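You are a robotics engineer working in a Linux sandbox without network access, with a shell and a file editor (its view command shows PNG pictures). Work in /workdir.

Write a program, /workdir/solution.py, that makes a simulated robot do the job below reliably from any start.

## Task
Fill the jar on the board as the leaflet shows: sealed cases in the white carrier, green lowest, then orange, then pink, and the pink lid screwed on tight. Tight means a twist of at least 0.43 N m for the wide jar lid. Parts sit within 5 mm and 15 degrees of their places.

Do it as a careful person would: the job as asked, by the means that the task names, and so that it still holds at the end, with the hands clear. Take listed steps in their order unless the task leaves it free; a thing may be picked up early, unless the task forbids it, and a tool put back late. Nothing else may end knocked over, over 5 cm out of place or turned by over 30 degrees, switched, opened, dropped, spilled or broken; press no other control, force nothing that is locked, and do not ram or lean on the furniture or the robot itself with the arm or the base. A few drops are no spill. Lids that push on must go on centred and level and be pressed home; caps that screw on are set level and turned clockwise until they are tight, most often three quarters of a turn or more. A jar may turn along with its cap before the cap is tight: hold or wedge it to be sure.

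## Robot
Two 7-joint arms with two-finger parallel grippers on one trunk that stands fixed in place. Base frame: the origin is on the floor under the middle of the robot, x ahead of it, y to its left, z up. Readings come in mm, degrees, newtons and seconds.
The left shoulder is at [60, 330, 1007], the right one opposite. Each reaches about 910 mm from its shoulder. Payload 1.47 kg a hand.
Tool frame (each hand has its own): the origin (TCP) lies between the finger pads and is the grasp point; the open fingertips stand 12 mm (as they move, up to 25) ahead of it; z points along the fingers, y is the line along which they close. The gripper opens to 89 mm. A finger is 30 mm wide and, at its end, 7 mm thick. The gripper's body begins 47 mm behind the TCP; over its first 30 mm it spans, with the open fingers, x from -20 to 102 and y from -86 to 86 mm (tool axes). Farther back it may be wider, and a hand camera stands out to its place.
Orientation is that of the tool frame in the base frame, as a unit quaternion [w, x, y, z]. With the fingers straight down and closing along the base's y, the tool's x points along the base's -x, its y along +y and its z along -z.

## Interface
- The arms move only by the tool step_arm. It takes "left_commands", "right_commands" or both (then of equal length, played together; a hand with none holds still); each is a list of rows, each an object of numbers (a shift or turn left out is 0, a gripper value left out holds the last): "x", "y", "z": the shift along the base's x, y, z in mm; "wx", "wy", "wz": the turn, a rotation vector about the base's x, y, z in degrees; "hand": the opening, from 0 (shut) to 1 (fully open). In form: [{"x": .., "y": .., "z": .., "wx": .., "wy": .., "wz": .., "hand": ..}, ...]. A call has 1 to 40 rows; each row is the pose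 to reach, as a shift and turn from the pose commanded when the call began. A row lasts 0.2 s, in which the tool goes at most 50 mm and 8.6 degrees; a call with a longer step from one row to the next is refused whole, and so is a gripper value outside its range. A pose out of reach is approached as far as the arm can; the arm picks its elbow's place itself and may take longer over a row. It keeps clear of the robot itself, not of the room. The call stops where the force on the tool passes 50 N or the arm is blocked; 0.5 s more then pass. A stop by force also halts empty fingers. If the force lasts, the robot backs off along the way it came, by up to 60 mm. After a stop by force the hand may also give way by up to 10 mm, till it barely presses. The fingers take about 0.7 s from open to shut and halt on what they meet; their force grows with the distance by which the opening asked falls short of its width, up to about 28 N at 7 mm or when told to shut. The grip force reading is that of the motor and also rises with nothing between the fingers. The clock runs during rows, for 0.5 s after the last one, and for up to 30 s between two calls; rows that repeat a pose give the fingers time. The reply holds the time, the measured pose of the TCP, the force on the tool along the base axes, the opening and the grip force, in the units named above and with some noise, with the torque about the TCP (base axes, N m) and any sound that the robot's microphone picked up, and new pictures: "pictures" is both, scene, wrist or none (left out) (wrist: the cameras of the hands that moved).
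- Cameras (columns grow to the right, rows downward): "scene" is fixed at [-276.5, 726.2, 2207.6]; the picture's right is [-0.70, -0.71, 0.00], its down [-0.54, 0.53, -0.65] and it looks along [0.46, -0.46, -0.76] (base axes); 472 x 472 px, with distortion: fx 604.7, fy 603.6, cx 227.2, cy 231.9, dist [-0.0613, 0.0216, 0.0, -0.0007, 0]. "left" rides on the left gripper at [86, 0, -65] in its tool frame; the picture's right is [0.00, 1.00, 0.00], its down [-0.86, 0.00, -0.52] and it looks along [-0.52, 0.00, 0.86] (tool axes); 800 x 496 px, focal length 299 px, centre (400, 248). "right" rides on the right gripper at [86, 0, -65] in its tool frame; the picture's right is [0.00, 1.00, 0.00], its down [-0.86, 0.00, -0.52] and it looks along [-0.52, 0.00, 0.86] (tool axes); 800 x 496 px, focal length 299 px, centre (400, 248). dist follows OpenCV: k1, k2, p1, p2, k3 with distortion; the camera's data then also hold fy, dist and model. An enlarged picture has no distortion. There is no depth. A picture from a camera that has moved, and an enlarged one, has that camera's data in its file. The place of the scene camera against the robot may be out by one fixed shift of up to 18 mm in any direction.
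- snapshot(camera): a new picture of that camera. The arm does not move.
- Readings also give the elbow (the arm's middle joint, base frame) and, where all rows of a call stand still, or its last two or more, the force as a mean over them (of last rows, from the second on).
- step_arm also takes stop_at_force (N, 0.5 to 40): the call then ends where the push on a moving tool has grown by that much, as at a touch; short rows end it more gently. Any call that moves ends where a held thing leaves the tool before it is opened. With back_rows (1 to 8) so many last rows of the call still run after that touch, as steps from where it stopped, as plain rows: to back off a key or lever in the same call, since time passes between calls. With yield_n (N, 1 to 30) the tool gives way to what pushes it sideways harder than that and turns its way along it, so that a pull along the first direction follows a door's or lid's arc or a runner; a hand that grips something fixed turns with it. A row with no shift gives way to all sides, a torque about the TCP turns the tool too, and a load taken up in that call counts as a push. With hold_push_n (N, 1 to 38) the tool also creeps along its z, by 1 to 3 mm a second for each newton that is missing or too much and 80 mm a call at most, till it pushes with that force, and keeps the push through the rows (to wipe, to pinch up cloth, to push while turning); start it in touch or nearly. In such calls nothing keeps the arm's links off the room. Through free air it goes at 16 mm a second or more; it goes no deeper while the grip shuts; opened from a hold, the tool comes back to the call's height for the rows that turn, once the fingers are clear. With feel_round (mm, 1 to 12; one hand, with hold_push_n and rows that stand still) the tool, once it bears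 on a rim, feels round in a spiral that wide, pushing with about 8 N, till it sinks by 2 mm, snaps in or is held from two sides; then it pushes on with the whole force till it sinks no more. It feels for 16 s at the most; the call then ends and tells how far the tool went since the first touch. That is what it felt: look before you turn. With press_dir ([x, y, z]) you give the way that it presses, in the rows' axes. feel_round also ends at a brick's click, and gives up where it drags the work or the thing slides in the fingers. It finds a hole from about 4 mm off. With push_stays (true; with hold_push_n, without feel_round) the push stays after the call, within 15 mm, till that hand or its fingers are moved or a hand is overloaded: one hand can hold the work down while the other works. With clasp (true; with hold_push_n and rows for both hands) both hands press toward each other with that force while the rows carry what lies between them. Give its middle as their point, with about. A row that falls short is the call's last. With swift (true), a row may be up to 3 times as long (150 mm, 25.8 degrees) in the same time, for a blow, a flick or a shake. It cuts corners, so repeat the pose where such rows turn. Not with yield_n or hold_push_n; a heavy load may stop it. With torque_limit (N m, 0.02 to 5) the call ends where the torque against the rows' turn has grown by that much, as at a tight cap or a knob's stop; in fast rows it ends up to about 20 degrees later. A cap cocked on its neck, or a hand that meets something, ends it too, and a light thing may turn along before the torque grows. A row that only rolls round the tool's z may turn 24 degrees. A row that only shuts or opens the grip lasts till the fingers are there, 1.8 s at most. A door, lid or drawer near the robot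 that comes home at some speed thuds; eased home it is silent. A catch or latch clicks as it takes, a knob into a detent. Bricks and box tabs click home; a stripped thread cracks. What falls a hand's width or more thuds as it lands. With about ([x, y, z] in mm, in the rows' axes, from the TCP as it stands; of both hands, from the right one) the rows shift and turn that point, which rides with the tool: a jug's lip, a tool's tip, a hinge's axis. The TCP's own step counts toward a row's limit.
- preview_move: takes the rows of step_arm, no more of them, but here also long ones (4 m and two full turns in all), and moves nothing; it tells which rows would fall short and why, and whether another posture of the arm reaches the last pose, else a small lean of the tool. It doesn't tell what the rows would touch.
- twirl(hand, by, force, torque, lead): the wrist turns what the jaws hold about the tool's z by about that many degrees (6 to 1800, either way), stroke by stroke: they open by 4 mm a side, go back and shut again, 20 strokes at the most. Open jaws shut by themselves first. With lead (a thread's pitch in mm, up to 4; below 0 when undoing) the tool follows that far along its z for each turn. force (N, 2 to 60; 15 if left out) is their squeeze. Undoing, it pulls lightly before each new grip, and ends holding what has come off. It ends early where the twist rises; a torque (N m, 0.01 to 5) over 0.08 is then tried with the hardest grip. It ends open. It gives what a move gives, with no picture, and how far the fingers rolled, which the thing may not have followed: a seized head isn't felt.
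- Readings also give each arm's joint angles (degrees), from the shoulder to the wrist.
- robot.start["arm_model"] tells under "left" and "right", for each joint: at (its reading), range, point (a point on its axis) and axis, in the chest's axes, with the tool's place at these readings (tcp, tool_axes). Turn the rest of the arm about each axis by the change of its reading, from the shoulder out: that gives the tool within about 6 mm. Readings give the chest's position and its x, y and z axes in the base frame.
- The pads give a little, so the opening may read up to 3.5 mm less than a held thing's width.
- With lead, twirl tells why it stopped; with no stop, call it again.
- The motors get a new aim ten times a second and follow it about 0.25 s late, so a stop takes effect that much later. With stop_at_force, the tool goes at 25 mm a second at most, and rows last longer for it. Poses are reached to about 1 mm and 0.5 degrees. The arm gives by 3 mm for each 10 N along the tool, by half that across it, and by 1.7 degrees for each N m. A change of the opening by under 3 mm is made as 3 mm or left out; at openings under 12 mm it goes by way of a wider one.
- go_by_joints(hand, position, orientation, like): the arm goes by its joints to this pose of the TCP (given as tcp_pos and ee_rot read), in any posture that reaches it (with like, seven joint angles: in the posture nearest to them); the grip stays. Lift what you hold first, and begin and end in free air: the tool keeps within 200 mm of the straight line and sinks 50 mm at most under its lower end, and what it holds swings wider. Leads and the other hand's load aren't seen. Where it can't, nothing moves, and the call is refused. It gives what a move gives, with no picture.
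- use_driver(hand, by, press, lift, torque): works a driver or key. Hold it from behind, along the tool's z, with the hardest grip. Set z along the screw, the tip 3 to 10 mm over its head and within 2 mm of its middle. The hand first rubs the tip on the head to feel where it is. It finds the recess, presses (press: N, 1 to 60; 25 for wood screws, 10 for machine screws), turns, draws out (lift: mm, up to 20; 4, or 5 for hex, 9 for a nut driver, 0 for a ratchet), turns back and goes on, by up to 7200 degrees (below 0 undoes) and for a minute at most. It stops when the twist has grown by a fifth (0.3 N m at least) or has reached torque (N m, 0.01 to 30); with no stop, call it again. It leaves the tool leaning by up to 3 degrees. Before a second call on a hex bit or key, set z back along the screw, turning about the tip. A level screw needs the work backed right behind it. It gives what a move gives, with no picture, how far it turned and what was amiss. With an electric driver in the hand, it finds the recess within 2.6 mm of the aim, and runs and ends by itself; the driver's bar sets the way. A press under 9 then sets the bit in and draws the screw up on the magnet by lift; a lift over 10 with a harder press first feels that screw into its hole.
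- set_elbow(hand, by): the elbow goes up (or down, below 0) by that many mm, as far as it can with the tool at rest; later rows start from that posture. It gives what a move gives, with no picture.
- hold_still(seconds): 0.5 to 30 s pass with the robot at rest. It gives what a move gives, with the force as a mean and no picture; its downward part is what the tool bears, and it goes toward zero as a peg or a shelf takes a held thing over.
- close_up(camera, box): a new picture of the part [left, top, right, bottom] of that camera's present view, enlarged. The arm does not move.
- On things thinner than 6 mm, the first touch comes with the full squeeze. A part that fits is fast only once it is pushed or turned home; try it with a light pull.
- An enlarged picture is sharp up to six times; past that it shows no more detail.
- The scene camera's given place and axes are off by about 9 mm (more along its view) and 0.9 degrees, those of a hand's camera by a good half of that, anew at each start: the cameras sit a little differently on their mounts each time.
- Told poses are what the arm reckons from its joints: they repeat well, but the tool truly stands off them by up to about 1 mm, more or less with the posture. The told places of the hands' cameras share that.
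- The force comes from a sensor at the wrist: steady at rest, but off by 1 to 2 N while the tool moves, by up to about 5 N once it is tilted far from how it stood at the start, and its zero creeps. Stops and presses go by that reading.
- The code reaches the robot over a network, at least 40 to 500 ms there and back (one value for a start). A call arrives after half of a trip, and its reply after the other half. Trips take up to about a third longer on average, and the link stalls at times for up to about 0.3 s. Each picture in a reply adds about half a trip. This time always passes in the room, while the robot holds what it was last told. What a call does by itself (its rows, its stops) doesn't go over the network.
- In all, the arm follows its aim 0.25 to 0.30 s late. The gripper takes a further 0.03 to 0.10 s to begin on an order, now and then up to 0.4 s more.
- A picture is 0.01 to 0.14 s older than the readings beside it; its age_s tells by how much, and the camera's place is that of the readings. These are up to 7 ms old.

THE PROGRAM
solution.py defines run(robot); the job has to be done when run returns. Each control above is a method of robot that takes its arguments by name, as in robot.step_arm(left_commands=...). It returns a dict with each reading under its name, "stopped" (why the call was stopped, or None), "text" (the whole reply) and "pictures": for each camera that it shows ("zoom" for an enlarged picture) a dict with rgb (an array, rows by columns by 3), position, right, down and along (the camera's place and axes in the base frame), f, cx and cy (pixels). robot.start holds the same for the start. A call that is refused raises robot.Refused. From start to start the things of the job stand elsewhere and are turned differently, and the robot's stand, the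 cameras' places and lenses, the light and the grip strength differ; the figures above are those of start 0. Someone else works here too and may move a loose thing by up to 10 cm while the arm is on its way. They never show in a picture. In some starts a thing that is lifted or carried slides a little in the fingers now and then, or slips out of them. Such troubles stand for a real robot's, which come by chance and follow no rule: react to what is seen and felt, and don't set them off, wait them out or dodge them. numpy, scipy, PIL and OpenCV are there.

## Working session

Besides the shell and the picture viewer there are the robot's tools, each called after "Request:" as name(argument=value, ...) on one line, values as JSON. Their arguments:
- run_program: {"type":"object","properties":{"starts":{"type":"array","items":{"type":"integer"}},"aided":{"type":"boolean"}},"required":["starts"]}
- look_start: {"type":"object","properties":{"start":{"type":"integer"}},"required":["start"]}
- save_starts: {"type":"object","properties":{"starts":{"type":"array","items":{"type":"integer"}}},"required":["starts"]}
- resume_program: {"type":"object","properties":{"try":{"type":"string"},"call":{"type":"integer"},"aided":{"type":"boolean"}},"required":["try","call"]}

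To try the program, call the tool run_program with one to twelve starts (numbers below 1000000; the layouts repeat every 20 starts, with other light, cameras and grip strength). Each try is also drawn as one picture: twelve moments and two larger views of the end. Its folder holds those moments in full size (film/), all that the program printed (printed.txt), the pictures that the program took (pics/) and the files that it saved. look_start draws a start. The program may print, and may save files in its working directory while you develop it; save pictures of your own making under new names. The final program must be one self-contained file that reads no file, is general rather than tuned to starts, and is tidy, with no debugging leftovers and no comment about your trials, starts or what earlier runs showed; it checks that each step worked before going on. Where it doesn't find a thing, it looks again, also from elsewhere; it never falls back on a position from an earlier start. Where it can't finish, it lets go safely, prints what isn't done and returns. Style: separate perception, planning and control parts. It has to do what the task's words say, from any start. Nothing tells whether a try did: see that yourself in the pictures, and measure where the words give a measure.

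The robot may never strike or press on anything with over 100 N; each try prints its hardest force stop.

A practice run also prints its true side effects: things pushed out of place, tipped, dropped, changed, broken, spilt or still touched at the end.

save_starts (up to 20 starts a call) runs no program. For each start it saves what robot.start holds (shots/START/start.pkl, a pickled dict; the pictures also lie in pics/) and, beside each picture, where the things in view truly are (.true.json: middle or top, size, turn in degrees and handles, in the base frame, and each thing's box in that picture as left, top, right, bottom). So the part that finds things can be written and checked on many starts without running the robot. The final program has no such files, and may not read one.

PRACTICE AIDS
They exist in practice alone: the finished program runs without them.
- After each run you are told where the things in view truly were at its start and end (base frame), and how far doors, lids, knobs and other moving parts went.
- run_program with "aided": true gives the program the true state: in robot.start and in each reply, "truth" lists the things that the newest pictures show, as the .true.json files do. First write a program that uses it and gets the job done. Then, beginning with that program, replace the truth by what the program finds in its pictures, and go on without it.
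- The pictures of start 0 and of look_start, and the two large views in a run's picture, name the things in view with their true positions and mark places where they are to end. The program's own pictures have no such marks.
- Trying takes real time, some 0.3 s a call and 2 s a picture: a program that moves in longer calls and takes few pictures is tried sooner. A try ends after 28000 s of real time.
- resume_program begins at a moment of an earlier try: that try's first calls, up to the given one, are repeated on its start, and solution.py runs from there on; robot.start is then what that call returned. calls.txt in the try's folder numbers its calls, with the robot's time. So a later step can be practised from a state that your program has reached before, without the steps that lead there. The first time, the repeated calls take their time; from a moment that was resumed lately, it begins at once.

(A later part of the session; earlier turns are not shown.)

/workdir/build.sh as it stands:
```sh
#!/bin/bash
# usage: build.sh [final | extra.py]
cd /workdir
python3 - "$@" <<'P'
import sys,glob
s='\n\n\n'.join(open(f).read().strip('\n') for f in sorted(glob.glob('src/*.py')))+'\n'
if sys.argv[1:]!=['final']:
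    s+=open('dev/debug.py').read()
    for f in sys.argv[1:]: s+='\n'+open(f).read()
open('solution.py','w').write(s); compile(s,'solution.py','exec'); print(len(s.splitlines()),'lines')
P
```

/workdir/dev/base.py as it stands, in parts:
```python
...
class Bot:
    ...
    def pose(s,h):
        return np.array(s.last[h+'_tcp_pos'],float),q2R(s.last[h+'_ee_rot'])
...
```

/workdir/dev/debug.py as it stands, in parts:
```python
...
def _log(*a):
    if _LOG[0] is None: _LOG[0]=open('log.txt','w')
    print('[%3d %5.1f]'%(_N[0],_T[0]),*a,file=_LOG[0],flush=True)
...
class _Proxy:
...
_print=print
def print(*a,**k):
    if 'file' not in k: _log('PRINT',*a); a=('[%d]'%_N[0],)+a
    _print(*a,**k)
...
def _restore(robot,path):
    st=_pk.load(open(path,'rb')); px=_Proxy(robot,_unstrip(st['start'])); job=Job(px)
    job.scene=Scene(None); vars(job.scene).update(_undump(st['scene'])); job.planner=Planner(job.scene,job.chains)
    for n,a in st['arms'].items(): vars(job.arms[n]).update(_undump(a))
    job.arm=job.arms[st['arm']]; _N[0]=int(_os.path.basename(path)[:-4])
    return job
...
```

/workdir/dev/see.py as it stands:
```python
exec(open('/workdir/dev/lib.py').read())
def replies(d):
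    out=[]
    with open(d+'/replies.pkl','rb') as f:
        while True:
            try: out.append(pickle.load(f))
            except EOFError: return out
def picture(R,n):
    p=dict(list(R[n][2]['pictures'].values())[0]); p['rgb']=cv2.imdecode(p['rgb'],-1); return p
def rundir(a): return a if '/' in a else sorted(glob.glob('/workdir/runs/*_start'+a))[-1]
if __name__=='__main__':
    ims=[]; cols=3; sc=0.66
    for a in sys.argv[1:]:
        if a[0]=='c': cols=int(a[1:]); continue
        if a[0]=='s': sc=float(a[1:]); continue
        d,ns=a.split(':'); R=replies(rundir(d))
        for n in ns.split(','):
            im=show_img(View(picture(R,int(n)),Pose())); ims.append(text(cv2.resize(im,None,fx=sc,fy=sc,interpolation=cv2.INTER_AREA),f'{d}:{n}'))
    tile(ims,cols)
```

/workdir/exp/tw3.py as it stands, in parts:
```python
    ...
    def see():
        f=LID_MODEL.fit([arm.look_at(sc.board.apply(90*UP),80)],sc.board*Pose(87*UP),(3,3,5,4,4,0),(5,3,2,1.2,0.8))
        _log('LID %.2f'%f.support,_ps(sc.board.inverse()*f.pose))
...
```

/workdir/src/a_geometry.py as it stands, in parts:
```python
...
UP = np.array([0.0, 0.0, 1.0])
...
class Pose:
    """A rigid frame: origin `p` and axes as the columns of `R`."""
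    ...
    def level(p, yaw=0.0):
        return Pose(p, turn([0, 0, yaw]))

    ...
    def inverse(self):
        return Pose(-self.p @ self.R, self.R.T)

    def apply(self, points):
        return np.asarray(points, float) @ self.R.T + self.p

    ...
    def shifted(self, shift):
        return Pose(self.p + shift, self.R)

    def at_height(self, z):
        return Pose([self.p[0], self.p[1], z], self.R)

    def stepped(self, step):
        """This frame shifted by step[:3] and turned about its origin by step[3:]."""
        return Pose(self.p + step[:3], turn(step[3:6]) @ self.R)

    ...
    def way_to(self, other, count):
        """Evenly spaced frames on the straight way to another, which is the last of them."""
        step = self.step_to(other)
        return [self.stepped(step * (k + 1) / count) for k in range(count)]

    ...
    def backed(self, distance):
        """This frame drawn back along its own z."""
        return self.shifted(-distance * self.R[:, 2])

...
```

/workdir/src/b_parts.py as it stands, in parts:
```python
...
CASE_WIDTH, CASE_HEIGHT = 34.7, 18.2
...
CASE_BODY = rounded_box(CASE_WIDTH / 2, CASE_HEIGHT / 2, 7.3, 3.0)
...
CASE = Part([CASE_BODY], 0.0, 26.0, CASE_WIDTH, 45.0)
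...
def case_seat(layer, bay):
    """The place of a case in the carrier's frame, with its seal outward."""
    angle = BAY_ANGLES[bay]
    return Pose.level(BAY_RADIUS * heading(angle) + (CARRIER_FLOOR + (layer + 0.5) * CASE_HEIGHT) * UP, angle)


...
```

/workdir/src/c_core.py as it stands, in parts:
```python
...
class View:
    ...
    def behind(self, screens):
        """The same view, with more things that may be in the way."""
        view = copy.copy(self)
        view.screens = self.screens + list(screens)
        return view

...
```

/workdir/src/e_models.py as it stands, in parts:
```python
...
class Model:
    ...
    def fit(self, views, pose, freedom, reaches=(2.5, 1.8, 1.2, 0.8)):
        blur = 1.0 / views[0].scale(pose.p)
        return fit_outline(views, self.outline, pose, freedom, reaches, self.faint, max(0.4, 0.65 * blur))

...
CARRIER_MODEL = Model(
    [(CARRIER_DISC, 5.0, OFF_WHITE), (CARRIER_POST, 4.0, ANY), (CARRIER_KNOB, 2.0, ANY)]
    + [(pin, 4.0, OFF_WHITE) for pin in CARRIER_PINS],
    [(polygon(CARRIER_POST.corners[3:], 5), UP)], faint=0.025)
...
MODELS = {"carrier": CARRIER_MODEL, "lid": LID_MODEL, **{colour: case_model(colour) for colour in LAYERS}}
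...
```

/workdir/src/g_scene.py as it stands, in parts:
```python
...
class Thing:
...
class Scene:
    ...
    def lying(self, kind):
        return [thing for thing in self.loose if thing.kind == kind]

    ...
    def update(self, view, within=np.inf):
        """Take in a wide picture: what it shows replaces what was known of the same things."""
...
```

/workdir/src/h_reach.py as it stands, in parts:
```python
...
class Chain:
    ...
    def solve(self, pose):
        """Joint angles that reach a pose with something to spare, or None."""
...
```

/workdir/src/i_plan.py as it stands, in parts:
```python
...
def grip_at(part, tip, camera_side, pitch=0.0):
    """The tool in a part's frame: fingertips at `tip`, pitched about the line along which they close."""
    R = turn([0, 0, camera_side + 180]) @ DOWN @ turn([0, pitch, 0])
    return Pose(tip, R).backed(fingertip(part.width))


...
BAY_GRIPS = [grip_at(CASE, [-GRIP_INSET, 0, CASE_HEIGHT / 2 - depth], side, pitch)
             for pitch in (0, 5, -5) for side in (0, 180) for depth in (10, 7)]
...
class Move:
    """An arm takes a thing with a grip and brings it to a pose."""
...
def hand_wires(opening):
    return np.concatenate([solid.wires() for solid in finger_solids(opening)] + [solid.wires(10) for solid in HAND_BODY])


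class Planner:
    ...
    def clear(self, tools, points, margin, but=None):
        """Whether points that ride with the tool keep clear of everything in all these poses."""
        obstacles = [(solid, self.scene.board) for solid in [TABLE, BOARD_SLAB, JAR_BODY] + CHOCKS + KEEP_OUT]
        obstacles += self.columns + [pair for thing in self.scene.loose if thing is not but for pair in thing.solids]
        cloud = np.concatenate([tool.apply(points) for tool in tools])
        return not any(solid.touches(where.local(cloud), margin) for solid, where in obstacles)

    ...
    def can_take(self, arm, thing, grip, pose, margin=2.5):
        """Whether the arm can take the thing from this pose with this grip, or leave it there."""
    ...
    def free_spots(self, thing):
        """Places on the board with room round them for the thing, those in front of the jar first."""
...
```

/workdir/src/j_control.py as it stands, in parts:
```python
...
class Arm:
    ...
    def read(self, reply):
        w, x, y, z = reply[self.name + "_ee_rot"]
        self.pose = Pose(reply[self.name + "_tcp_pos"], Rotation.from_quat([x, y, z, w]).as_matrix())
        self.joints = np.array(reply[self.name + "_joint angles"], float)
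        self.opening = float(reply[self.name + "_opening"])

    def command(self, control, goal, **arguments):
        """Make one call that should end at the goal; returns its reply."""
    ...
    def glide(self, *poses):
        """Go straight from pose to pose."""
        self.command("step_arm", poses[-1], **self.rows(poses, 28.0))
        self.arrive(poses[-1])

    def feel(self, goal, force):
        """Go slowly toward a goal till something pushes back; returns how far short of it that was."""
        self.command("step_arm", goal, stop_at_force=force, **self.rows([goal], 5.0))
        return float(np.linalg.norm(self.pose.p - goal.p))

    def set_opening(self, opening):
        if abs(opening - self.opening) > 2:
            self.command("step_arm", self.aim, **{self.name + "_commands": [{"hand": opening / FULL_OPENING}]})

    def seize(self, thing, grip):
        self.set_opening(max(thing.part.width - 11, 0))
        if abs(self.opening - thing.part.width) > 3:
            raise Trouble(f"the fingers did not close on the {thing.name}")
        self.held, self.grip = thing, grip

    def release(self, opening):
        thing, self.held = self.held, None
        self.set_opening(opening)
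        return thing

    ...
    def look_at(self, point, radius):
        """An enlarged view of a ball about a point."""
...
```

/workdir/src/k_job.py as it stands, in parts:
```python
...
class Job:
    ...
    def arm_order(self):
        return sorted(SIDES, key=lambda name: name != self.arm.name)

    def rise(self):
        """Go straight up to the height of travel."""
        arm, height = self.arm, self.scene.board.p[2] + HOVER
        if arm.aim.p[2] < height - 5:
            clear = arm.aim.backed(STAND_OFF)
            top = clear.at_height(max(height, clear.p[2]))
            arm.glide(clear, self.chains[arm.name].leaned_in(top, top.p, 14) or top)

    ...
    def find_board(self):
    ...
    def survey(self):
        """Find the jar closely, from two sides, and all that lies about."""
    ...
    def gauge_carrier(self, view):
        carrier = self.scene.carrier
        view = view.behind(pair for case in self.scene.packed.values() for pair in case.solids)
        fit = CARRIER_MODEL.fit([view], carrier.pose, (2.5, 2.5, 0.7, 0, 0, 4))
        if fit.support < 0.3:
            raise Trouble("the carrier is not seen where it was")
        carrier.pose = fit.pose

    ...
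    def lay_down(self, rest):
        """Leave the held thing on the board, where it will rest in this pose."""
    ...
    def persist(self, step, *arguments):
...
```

```bash
cd /workdir; grep -h "^stopped" runs/015_*/log.txt | sort | uniq -c; grep -v drift runs/015_start101/log.txt | grep -v "^[lrcfst]" | cut -c1-330 | sed -n '18,60p'; grep -h LID runs/015_*/log.txt
```

```text
      1 stopped in row 3 (right hand): the force on the tool changed by as much as was asked; the commanded pose now lies on the row's line, as far along as the tool got
      1 stopped in row 5 (right hand): the force on the tool changed by as much as was asked; the commanded pose now lies on the row's line, as far along as the tool got
      1 stopped: it turns too hard, or the strokes slip, at about 0.51 N m
      1 stopped: it turns too hard, or the strokes slip, at about 0.52 N m
      2 stopped: it turns too hard, or the strokes slip, at about 0.53 N m
      4 stopped: the twist at the wrist rose to the torque asked for
[ 12  15.1]    spot green sup 0.82 [538.2  83.8 761.9] yaw -105.9 tilt 9.7 rested [536.9  84.  767.8] seal 0.49
[ 12  15.1]    spot green sup 0.75 [ 483.9 -240.1  766.3] yaw 107.2 tilt 0.7 rested [ 483.8 -238.5  767.8] seal 0.99
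[ 12  15.1]    spot orange sup 0.68 [604.4 221.4 764.9] yaw 148.4 tilt 1.9 rested [603.1 220.2 767.8] seal 0.44
[ 12  15.1]    spot orange sup 0.74 [444.3 198.6 770.6] yaw 125.8 tilt 7.2 rested [444.1 199.5 767.8] seal 0.59
[ 12  15.1]    spot orange sup 0.65 [ 384.5 -239.7  767.9] yaw -158.5 tilt 28.6 rested [ 383.5 -243.7  764.2] seal 0.25
[ 12  15.1]    spot pink sup 0.72 [658.   55.8 754.9] yaw -14.2 tilt 7.3 rested [650.6  57.4 767.8] seal 0.37
[ 12  15.1]    spot pink sup 0.76 [509.4 195.1 760.5] yaw 20.0 tilt 5.5 rested [508.5 192.9 767.8] seal 0.57
[ 12  15.1]    spot pink sup 0.82 [ 472.1 -170.5  765.7] yaw -119.6 tilt 0.6 rested [ 472.  -168.7  767.8] seal 0.53
[ 12  15.1]    spot carrier sup 0.62 [453.2 -39.2 759. ] yaw 59.3 tilt 0.0 rested [453.2 -39.1 758.7] 
[ 12  15.1]    spot lid sup 0.55 [ 583.9 -225.3  758.2] yaw 0.1 tilt 4.3 rested [ 583.7 -225.2  758.7] 
[ 12  15.1]    spot green sup 0.63 [682.  149.9 751.8] yaw -5.5 tilt 19.7 rested [675.8 141.  761.5] seal 0.04
[ 12  15.1]    spot green sup 0.76 [536.   88.9 761.3] yaw -108.8 tilt 2.4 rested [534.7  84.  767.8] seal 0.74
[ 12  15.1]    spot green sup 0.83 [ 482.1 -239.9  767.7] yaw 107.6 tilt 2.8 rested [ 482.1 -239.8  767.8] seal 0.50
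[ 12  15.1]    spot orange sup 0.82 [602.5 223.4 764.7] yaw 144.4 tilt 1.6 rested [601.2 219.8 767.8] seal 0.46
[ 12  15.1]    spot orange sup 0.85 [443.2 195.6 772.1] yaw 123.5 tilt 1.9 rested [442.9 200.3 767.8] seal 0.25
[ 12  15.1]    spot orange sup 0.74 [ 381.8 -243.6  766.1] yaw -157.1 tilt 29.0 rested [ 381.5 -244.   764.7] seal 0.43
[ 12  15.1]    spot pink sup 0.86 [ 470.5 -168.8  769.7] yaw -119.2 tilt 4.2 rested [ 470.5 -168.9  767.8] seal 0.58
[ 12  15.1]    spot pink sup 0.77 [507.4 194.1 766.3] yaw 20.0 tilt 1.9 rested [507.2 192.4 767.8] seal 0.51
[ 12  15.1] ===== close_jar
[ 12  15.1]    plan knob_move 0.2s ('right', 'lid', '[ 583.7 -225.2  758.7] yaw 0.1 tilt 0.0', 'grip', 'slant 0', 'bay', None, 'goal', '[585.5 -39.7 846.7] yaw 29.7 tilt 0.0')
[ 13  30.1] r go_b  [ 583.2 -225.5  924.9] err [-0.5 -0.3  0.3 -0.   0.1  0.2] open 88.7 F [0.0, 0.2, 0.1] T [-0.02, 0.0, 0.0] j7 161  
[ 14  31.3] r step  [ 583.2 -225.5  924.8] err [-0.5 -0.3  0.2 -0.1  0.2 -0.2] open 46.5 F [-0.1, 0.0, 0.1] T [-0.01, -0.01, 0.0] j7 161  
[ 15  31.3]    spot carrier sup 0.46 [453.3 -36.1 757.9] yaw 59.8 tilt 0.0 rested [453.4 -36.9 758.7] 
[ 15  31.3]    spot lid sup 0.48 [ 584.  -224.7  758.5] yaw -0.0 tilt 1.1 rested [ 583.9 -224.8  758.7] 
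[ 15  31.3]    spot green sup 0.72 [ 482.7 -239.4  770.4] yaw 107.4 tilt 1.4 rested [ 482.5 -239.   767.8] seal 0.67
[ 15  31.3]    spot pink sup 0.68 [ 470.6 -168.5  767.8] yaw -119.8 tilt 1.4 rested [ 470.6 -168.5  767.8] seal 0.66
[ 15  31.3]    plan knob_move 0.4s ('right', 'lid', '[ 583.9 -224.8  758.7] yaw -0.0 tilt 0.0', 'grip', 'slant 0', 'bay', None, 'goal', '[585.5 -39.7 846.7] yaw 29.7 tilt 0.0')
[ 16  36.4] r step  [ 583.7 -225.1  838.5] err [-0.2 -0.3 -0.1 -0.1  0.2 -0.1] open 46.5 F [0.1, 0.2, 0.6] T [-0.02, 0.01, 0.0] j7 161  
[ 17  36.4]    fit ['lid'] sup 0.55 [ 583.2 -225.6  759.2] yaw -0.9 tilt 0.3 moved [-0.8 -0.8  0.5  0.2  0.2 -0.9]
[ 18  37.5] r step  [ 582.6 -226.3  827.3] err [-0.6 -0.7  0.3 -0.2  0.2  0.3] open 46.5 F [0.1, 0.1, 0.2] T [-0.02, 0.02, -0.01] j7 161  
[ 19  38.9] r step touch [ 583.1 -225.9  809.1] err [-0.1 -0.3  0.1 -0.2  0.2  0.3] open 46.5 F [0.0, -0.1, 0.2] T [0.01, 0.0, 0.0] j7 161  
[ 20  40.1] r step  [ 583.1 -225.8  809.2] err [-0.1 -0.2  0.2 -0.1  0.2  0. ] open 27.6 F [0.0, -0.1, 0.5] T [-0.02, 0.0, 0.0] j7 161  
[ 21  42.0] r step  [ 583.3 -225.2  924.8] err [-0.6 -0.4  0.2 -0.1  0.2  0.1] open 27.6 F [0.0, 0.0, -0.3] T [-0.01, 0.01, 0.01] j7 161  
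[ 22  44.1] r go_b  [585.4 -40.9 924.3] err [-0.1 -1.2 -0.3 -0.1  0.1  0. ] open 27.6 F [0.1, 0.1, 0.0] T [-0.02, 0.02, -0.01] j7 149  
[ 23  44.1]    fit ['lid'] sup 0.56 [-0.5 -0.  49.7] yaw -22.0 tilt 179.9 moved [-0.5 -0.  -0.1 -0.   0.1 -0. ]
[ 23  44.1]    fit_jar sup 0.38 [585.7 -40.9 758.6] yaw -0.1 tilt 0.0
[ 24  45.5] r step  [586.1 -42.9 911.4] err [ 0.7 -1.5  0.1 -0.1  0.2 -0.1] open 27.6 F [0.2, 0.3, -0.1] T [-0.04, 0.01, 0.0] j7 149  
[ 25  47.1] r step touch [585.7 -42.2 898. ] err [ 0.3 -0.8  9.7 -0.1  0.1 -0.1] open 27.6 F [0.0, 0.0, 0.3] T [0.0, -0.04, 0.01] j7 149 stopped in row 5 (right hand): the force on the tool changed by as much as was asked; the commanded pose now lies on the row's line, as far along as the tool got stopped in row 5 (right hand): 
[ 26  47.1]    fit ['lid'] sup 0.53 [585.6 -42.3 848.1] yaw -0.1 tilt 0.4 moved [-0.1 -1.3  2.5 -0.3  0.3  0. ]
[ 26  47.1] LID 0.53 [-0.  -1.3 89.5] yaw 0.0 tilt 0.4
[ 27  82.8] r twir  [586.  -39.8 896.4] err [0. 0. 0. 0. 0. 0.] open 41.5 F [0.0, -0.1, 0.1] T [0.01, 0.0, 0.0] j7 79 it turns too hard, or the strokes slip, at about 0.53 N m time_s: 82.8
[ 28  82.8]    fit ['lid'] sup 0.54 [586.4 -41.6 844.3] yaw -0.1 tilt 0.1 moved [ 0.7 -0.7 -1.2  0.1 -0.   0. ]
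[ 28  82.8] LID 0.54 [ 0.7 -0.7 85.8] yaw 0.0 tilt 0.1
[ 26  49.2] LID 0.45 [-0.2  0.4 90.1] yaw -0.0 tilt 0.2
[ 28  84.9] LID 0.56 [ 1.  -0.7 86.3] yaw -0.0 tilt 0.2
[ 49 110.0] LID 0.57 [ 0.4 -0.7 86.7] yaw 0.0 tilt 0.3
[ 26  47.1] LID 0.53 [-0.  -1.3 89.5] yaw 0.0 tilt 0.4
[ 28  82.8] LID 0.54 [ 0.7 -0.7 85.8] yaw 0.0 tilt 0.1
[ 26  39.1] LID 0.51 [-0.3  0.3 88.1] yaw 0.0 tilt 0.1
[ 28  56.9] LID 0.51 [ 0.5  0.  84.6] yaw -0.0 tilt 0.2
[ 49  78.3] LID 0.46 [-0.3  0.  85. ] yaw 0.0 tilt 0.4
[ 26  50.8] LID 0.52 [-0.5 -0.  87.5] yaw 0.0 tilt 0.2
[ 28  69.6] LID 0.57 [-0.1  0.2 84.2] yaw 0.0 tilt 0.1
[ 49  91.0] LID 0.54 [-0.6  0.4 84.2] yaw -0.0 tilt 0.2
[ 26  45.3] LID 0.51 [-0.7  0.3 88.6] yaw -0.0 tilt 0.3
[ 28  63.6] LID 0.65 [ 0.4  0.1 84.8] yaw -0.0 tilt 0.3
[ 48  89.0] LID 0.51 [ 0.1  0.5 85.2] yaw 0.0 tilt 0.5
[ 26  46.3] LID 0.55 [-0.1  0.3 87.1] yaw -0.0 tilt 0.2
[ 28  63.7] LID 0.62 [ 1.1 -0.1 83.3] yaw -0.0 tilt 0.2
[ 44  79.5] LID 0.57 [ 0.8  0.2 83.9] yaw 0.0 tilt 0.4
[ 26  42.3] LID 0.50 [-0.7  0.3 88.4] yaw -0.0 tilt 0.1
[ 28  59.6] LID 0.65 [ 0.8 -0.5 85. ] yaw -0.0 tilt 0.4
[ 47  80.9] LID 0.55 [ 0.2  0.6 85. ] yaw -0.0 tilt 0.5
[ 26  49.8] LID 0.47 [ 0.6  0.5 89.4] yaw 0.0 tilt 0.3
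[ 28  69.5] LID 0.49 [ 0.2 -0.2 85.4] yaw 0.0 tilt 0.2
[ 49  96.5] LID 0.53 [-0.2  0.  85.4] yaw 0.0 tilt 0.2
```

```bash
cd /workdir; grep -v drift runs/015_start101/log.txt | grep "^\[ 4[4-9]" | cut -c1-400; python3 - <<'E'
exec(open('/workdir/dev/see.py').read().split("if __name__")[0])
R=replies('runs/015_start101')
for n in (47,48):
    print(R[n][1]); print(R[n][2]['text'][-900:])
E
```

```text
[ 44  97.5] r step  [586.7 -42.1 891. ] err [ 0.1 -2.4  0.1 -0.2  0.1  0.9] open 27.6 F [-3.9, -4.8, 12.4] T [-0.1, 0.26, 0.46] j7 109  
[ 45  98.3] r step  [586.8 -42.6 891.1] err [ 0.2 -2.9  0.2  0.1  0.1  1.1] open 27.6 F [-4.5, -6.3, 13.2] T [-0.14, 0.24, 0.52] j7 112  
[ 46  99.1] r step  [587.1 -42.8 891.1] err [ 0.5 -3.1  0.2 -0.2  0.1  1.1] open 27.9 F [-4.2, -5.8, 12.3] T [-0.1, 0.25, 0.48] j7 114  
[ 47 100.7] r step  [586.9 -42.9 891.1] err [-0.2 -0.1  0.  -0.   0.   0.1] open 45.6 F [0.0, 0.0, 0.2] T [-0.01, 0.0, -0.01] j7 114  
[ 48 101.9] r step  [586.1 -39.9 915.8] err [-1.   2.8 -7.8 -0.  -0.  -0.9] open 45.6 F [0.2, 0.2, 0.5] T [-0.02, 0.02, -0.01] j7 116  
[ 48 101.9] Traceback (most recent call last):
{'right_commands': [{'hand': 0.5180180180180181}]}
time_s: 100.7
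left_tcp_pos: [281.0, 389.6, 1280.1]
left_ee_rot: [0.0, -0.609, 0.793, -0.001]
left_ft_force: [-0.6, 0.1, 0.2]
left_mean force: [-0.49, 0.15, 0.03]
left_ft_torque: [-0.01, -0.08, 0.01]
left_opening: 88.7
left_grip_force: 0.1
left_joint angles: [-12.2, -30.5, -1.5, 90.0, -0.7, 120.5, -118.7]
left_elbow: [-41.1, 308.8, 1286.0]
right_tcp_pos: [586.9, -42.9, 891.1]
right_ee_rot: [0.001, 0.731, -0.682, 0.001]
right_ft_force: [0.0, 0.0, 0.2]
right_mean force: [-0.05, -0.2, 0.41]
right_ft_torque: [-0.01, 0.0, -0.01]
right_opening: 45.6
right_grip_force: 0.1
right_joint angles: [29.3, 28.9, -0.8, 90.5, 0.3, 60.7, 114.4]
right_elbow: [224.1, -239.0, 1238.1]
right joints allow a turn about the tool's z of: [70.0, -320.0]
chest position: [-0.2, -0.1, 1007.0]
chest axes: [[1.0, 0.0, 0.0], [0.0, 1.0, 0.0], [0.0, 0.0, 1.0]]
{'right_commands': [{'x': -0.0014387741643986374, 'y': 0.04238388892663636, 'z': 14.999940051076464, 'wx': 0.0, 'wy': 0.0, 'wz': 0.0}, {'x': -0.0028775483287972747, 'y': 0.08476777785326561, 'z': 29.99988010215293, 'wx': 0.0, 'wy': 0.0, 'wz': 0.0}, {'x': -0.0028775483287972747, 'y': 0.08476777785326561, 'z': 32.49078960175075, 'wx': 0.0, 'wy': 0.0, 'wz': 0.0}]}
time_s: 101.9
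left_tcp_pos: [281.0, 389.6, 1280.1]
left_ee_rot: [0.0, -0.609, 0.793, -0.001]
left_ft_force: [-0.5, 0.1, 0.0]
left_ft_torque: [-0.02, -0.08, 0.02]
left_opening: 88.7
left_grip_force: 0.1
left_joint angles: [-12.2, -30.5, -1.5, 90.0, -0.7, 120.5, -118.7]
left_elbow: [-41.1, 308.8, 1286.0]
right_tcp_pos: [586.1, -39.9, 915.8]
right_ee_rot: [0.001, 0.725, -0.688, 0.001]
right_ft_force: [0.2, 0.2, 0.5]
right_ft_torque: [-0.02, 0.02, -0.01]
right_opening: 45.6
right_grip_force: 0.0
right_joint angles: [29.7, 27.8, -1.0, 88.0, 0.4, 64.2, 115.6]
right_elbow: [218.9, -240.0, 1242.0]
right joints allow a turn about the tool's z of: [70.0, -320.0]
chest position: [-0.2, -0.1, 1007.0]
chest axes: [[1.0, 0.0, 0.0], [0.0, 1.0, 0.0], [0.0, 0.0, 1.0]]
```

```bash
cd /workdir; ls runs/015_start107/ck; cat > exp/tw4.py <<'E'
def RESUME(robot):
    job=_restore(robot,'/workdir/runs/015_start107/ck/25.pkl'); arm=job.arm; sc=job.scene; N=arm.name
    arm.held=None; arm.read(robot.start); arm.aim=arm.pose
    def show(r): _print(arm.pose.p,'j7',arm.joints[6],'F',r[N+'_ft_force'],'T',r[N+'_ft_torque'],arm.opening,r['stopped'],r['text'].split('chest axes')[1].split('\n',1)[1:])
    arm.set_opening(34)
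    arm.glide(arm.aim.stepped(np.array([0,0,0,0,0,60.0])))
    arm.feel(arm.aim.shifted(-12*UP),4)
    show(arm.command('step_arm',None,**{N+'_commands':[{}]*3},hold_push_n=20,push_stays=False))
    show(arm.command('step_arm',None,**{N+'_commands':[{}]*4+[{'hand':0}]+[{}]*3},hold_push_n=20))
    for lim in (0.55,0.62,0.7):
        show(arm.command('step_arm',None,**{N+'_commands':[{}]*3+[{'wz':-1.0*k} for k in range(1,21)]},hold_push_n=20,torque_limit=lim))
    arm.set_opening(46); job.rise()
E
./build.sh exp/tw4.py
```

```text
12.pkl
25.pkl
4.pkl
1675 lines
```

Request:
resume_program(try="015_start107", call=28)

```text
start 107: the program ran to its end; ended at 105 s after 10 calls; force stops 0; side effects: none; picture: runs/016_start107/film.png
truly, at the start (base frame, mm): case carrier middle [344.0, 89.0, 805.0], turned 83.0 degrees; sealed case middle [576.0, 218.0, 765.0], turned -165.0 degrees; sealed case middle [295.0, 248.0, 770.0], turned -175.0 degrees; sealed case middle [280.0, -133.0, 765.0], turned 176.0 degrees; sealed case middle [283.0, 187.0, 766.0], turned -118.0 degrees; sealed case middle [423.0, 207.0, 770.0], turned 65.0 degrees; sealed case middle [353.0, -206.0, 770.0], turned 9.0 degrees; sealed case middle [433.0, 337.0, 770.0], turned 27.0 degrees; sealed case middle [352.0, -50.0, 770.0], turned -98.0 degrees; sealed case middle [352.0, 295.0, 770.0], turned -113.0 degrees; wide jar lid middle [446.0, -174.0, 782.0], turned -1.0 degrees; jar leaflet middle [670.0, -275.0, 883.0], turned -90.0 degrees; wide jar middle [487.0, 60.0, 810.0], turned -90.0 degrees; jar board middle [427.0, 60.0, 759.0], turned -90.0 degrees; jar lid middle [655.0, 2.0, 859.0], turned -160.0 degrees; knobbed jar middle [655.0, 2.0, 800.0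], turned -160.0 degrees
truly, at the end (base frame, mm): case carrier middle [344.0, 89.0, 805.0], turned 83.0 degrees; sealed case middle [576.0, 218.0, 765.0], turned -166.0 degrees; sealed case middle [295.0, 248.0, 770.0], turned -175.0 degrees; sealed case middle [279.0, -133.0, 765.0], turned 177.0 degrees; sealed case middle [283.0, 187.0, 766.0], turned -117.0 degrees; sealed case middle [423.0, 207.0, 770.0], turned 65.0 degrees; sealed case middle [353.0, -206.0, 770.0], turned 9.0 degrees; sealed case middle [433.0, 337.0, 770.0], turned 27.0 degrees; sealed case middle [352.0, -50.0, 770.0], turned -98.0 degrees; sealed case middle [352.0, 295.0, 770.0], turned -113.0 degrees; wide jar lid middle [490.0, 64.0, 870.0], turned 91.0 degrees; wide jar middle [489.0, 62.0, 813.0], turned -92.0 degrees; jar board middle [427.0, 60.0, 759.0], turned -90.0 degrees; jar lid middle [655.0, 2.0, 859.0], turned -160.0 degrees; knobbed jar middle [655.0, 2.0, 800.0], turned -160.0 degrees; case lid middle [744.0, 37.0, 784.0], turned to -0.0 degrees (shut 0.0, open 170.0)
truly, parts that move: ceiling light switch turns from -6 (shut) to 6 (open) degrees: -6 at the start, -6 to -6 on the way, -6 at the end; case lid turns from 0 (shut) to 170 (open) degrees: -0 at the start, -0 to -0 on the way, -0 at the end
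[489.6  62.3 891.4] j7 89.8 F [-2.6, -3.0, 18.3] T [-0.27, 0.39, 0.1] 36.0 None []
[487.6  60.7 892.2] j7 89.7 F [-7.6, -7.8, 19.5] T [-0.21, 0.26, 0.07] 27.6 None []
[488.6  59.4 892.8] j7 107.8 F [-6.6, -10.5, 19.6] T [-0.22, 0.33, 0.53] 27.6 None []
[488.7  57.6 894. ] j7 126.2 F [-9.2, -13.3, 19.8] T [-0.32, 0.41, 0.65] 27.6 None []
[487.9  58.7 895. ] j7 145.0 F [-9.8, -10.8, 19.9] T [-0.21, 0.34, 0.52] 27.6 None []
 ~~~~~~^^^^^^^
  File "solution.py", line 1675, in RESUME
    arm.set_opening(46); job.rise()
                         ~~~~~~~~^^
  File "solution.py", line 1296, in rise
    arm.glide(clear, self.chains[arm.name].leaned_in(top, top.p, 14) or top)
    ~~~~~~~~~^^^^^^^^^^^^^^^^^^^^^^^^^^^^^^^^^^^^^^^^^^^^^^^^^^^^^^^^^^^^^^^
  File "solution.py", line 1187, in glide
    self.arrive(poses[-1])
    ~~~~~~~~~~~^^^^^^^^^^^
  File "solution.py", line 1166, in arrive
    raise Trouble(f"the {self.name} arm was stopped short of its goal")
<run_path>.Trouble: the right arm was stopped short of its goal

calls 35 robot s 105.1 real s 81
```

```bash
cd /workdir; cat > exp/drop2.py <<'E'
def RESUME(robot):
    job=Job(_Proxy(robot,robot.start)); job.find_board(); job.survey(); sc=job.scene; P=job.planner
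    car=sc.lying('carrier')[0]; Z=sc.board.p[2]
    out=lambda side: grip_at(CASE,[-6,0,CASE_HEIGHT/2-9],side,9 if side==0 else -9)
    for s in (0,180):
        if out(s).p[0]<-6: _log('wrong pitch'); out=lambda side: grip_at(CASE,[-6,0,CASE_HEIGHT/2-9],side,-9 if side==0 else 9); break
    choice={}
    def plan(cases):
        for a in job.arm_order():
          for c in cases:
            for g,side in ((BAY_GRIPS[0],0),(BAY_GRIPS[2],180)):
                if not P.can_take(a,c,g,c.pose): continue
                for b in range(3):
                    seat=car.pose*case_seat(0,b); j=job.chains[a].solve(seat*out(side)); j2=job.chains[a].solve((seat*g).shifted(90*UP))
                    if j is None or j2 is None or abs(j[6])>150: continue
                    saved=sc.loose; sc.loose=[t for t in saved if t is not c]
                    ok=P.clear([seat*out(side)],hand_wires(48),3,but=car); sc.loose=saved
                    if not ok: continue
                    for sp in sorted(itertools.islice(P.free_spots(c),200),key=lambda p:np.linalg.norm(p-seat.p))[:25]:
                        r=Pose(sp+9.1*UP,seat.R)
                        if P.can_take(a,c,g,r,5) and P.can_take(a,c,out(side),r,5) and P.clear((r*g).shifted(75*UP).way_to((seat*g).shifted(75*UP),6),hand_wires(40),5,but=car):
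                            choice.update(bay=b,side=side); return Move(a,c,g,r)
    m=job.persist(job.take,'green',plan); job.lay_down(m.goal); arm=job.arm; home=m.goal; side=choice['side']; bay=choice['bay']
    sc.carrier=car
    seat=car.pose*case_seat(0,bay)
    up=lambda t,h=Z+125: t.at_height(h)
    arm.glide(up(home*m.grip,Z+150),up(seat*m.grip,Z+150)); job.gauge_carrier(arm.look_at(car.middle,70)); car.pose=car.pose.at_height(Z)
    arm.glide(up(home*m.grip,Z+150))
    v=arm.look_at(home.p,42); home=MODELS['green'].fit([v],home,(3,3,0.3,0,0,5)).pose
    V=[(4,10,39.2,0),(4,10,46,4),(4,10,54,8),(4,15,39.2,0),(4,15,46,4),(2,15,54,8)]
    th=Thing('green',home); t0=_time.time()
    for k in range(60):
        if _time.time()-t0>1700: break
        inset,depth,op,h=V[k%len(V)]
        seat=car.pose*case_seat(0,bay)
        g=grip_at(CASE,[-inset,0,CASE_HEIGHT/2-depth],side)
        arm.set_opening(45); arm.glide((home*g).backed(14),home*g); arm.seize(th,g)
        arm.glide(up(home*g),up(seat*g),(seat*g).at_height(Z+72+h+8),(seat*g).at_height(Z+72+h)); arm.release(op)
        arm.glide(up(seat*g,Z+140))
        v=arm.look_at(car.pose.apply(30*UP),62)
        _depth[0]+=1
        cf=CARRIER_MODEL.fit([v.behind([(CASE_BODY,seat)])],car.pose,(2,2,0.2,0,0,3))
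        if cf.support>0.4: car.pose=cf.pose.at_height(Z)
        seat=car.pose*case_seat(0,bay)
        fits=[MODELS['green'].fit([v.behind(car.solids)],seat*Pose.level([0,0,0],y),(3,3,1,3,3,6),(4,2.5,1.8,1.2,0.8)) for y in (-18,-8,0,8,18)]
        _depth[0]-=1
        f=max(fits,key=lambda f:f.support); d=seat.inverse()*f.pose
        _log('DROP',k%len(V),'%.1f %.1f %.1f %.1f %.2f %.2f'%(d.yaw,d.p[0],d.p[1],d.tilt,f.support,cf.support))
        at=seat.shifted(seat.R[:,0]*d.p[0]); o=out(side)
        arm.set_opening(48); arm.glide((at*o).shifted(60*UP),(at*o).shifted(12*UP),at*o); arm.seize(th,o)
        arm.glide(up(at*o),up(home*o),(home*o).shifted(10*UP),(home*o).shifted(0.5*UP)); arm.release(45)
E
./build.sh exp/drop2.py; python3 - <<'E'
exec(open('/workdir/dev/lib.py').read())
for s in (0,180): print(grip_at(CASE,[-6,0,0],s,9).p)
E
```

```text
1714 lines
[-9.82  0.   24.09]
[-2.18 -0.   24.09]
```

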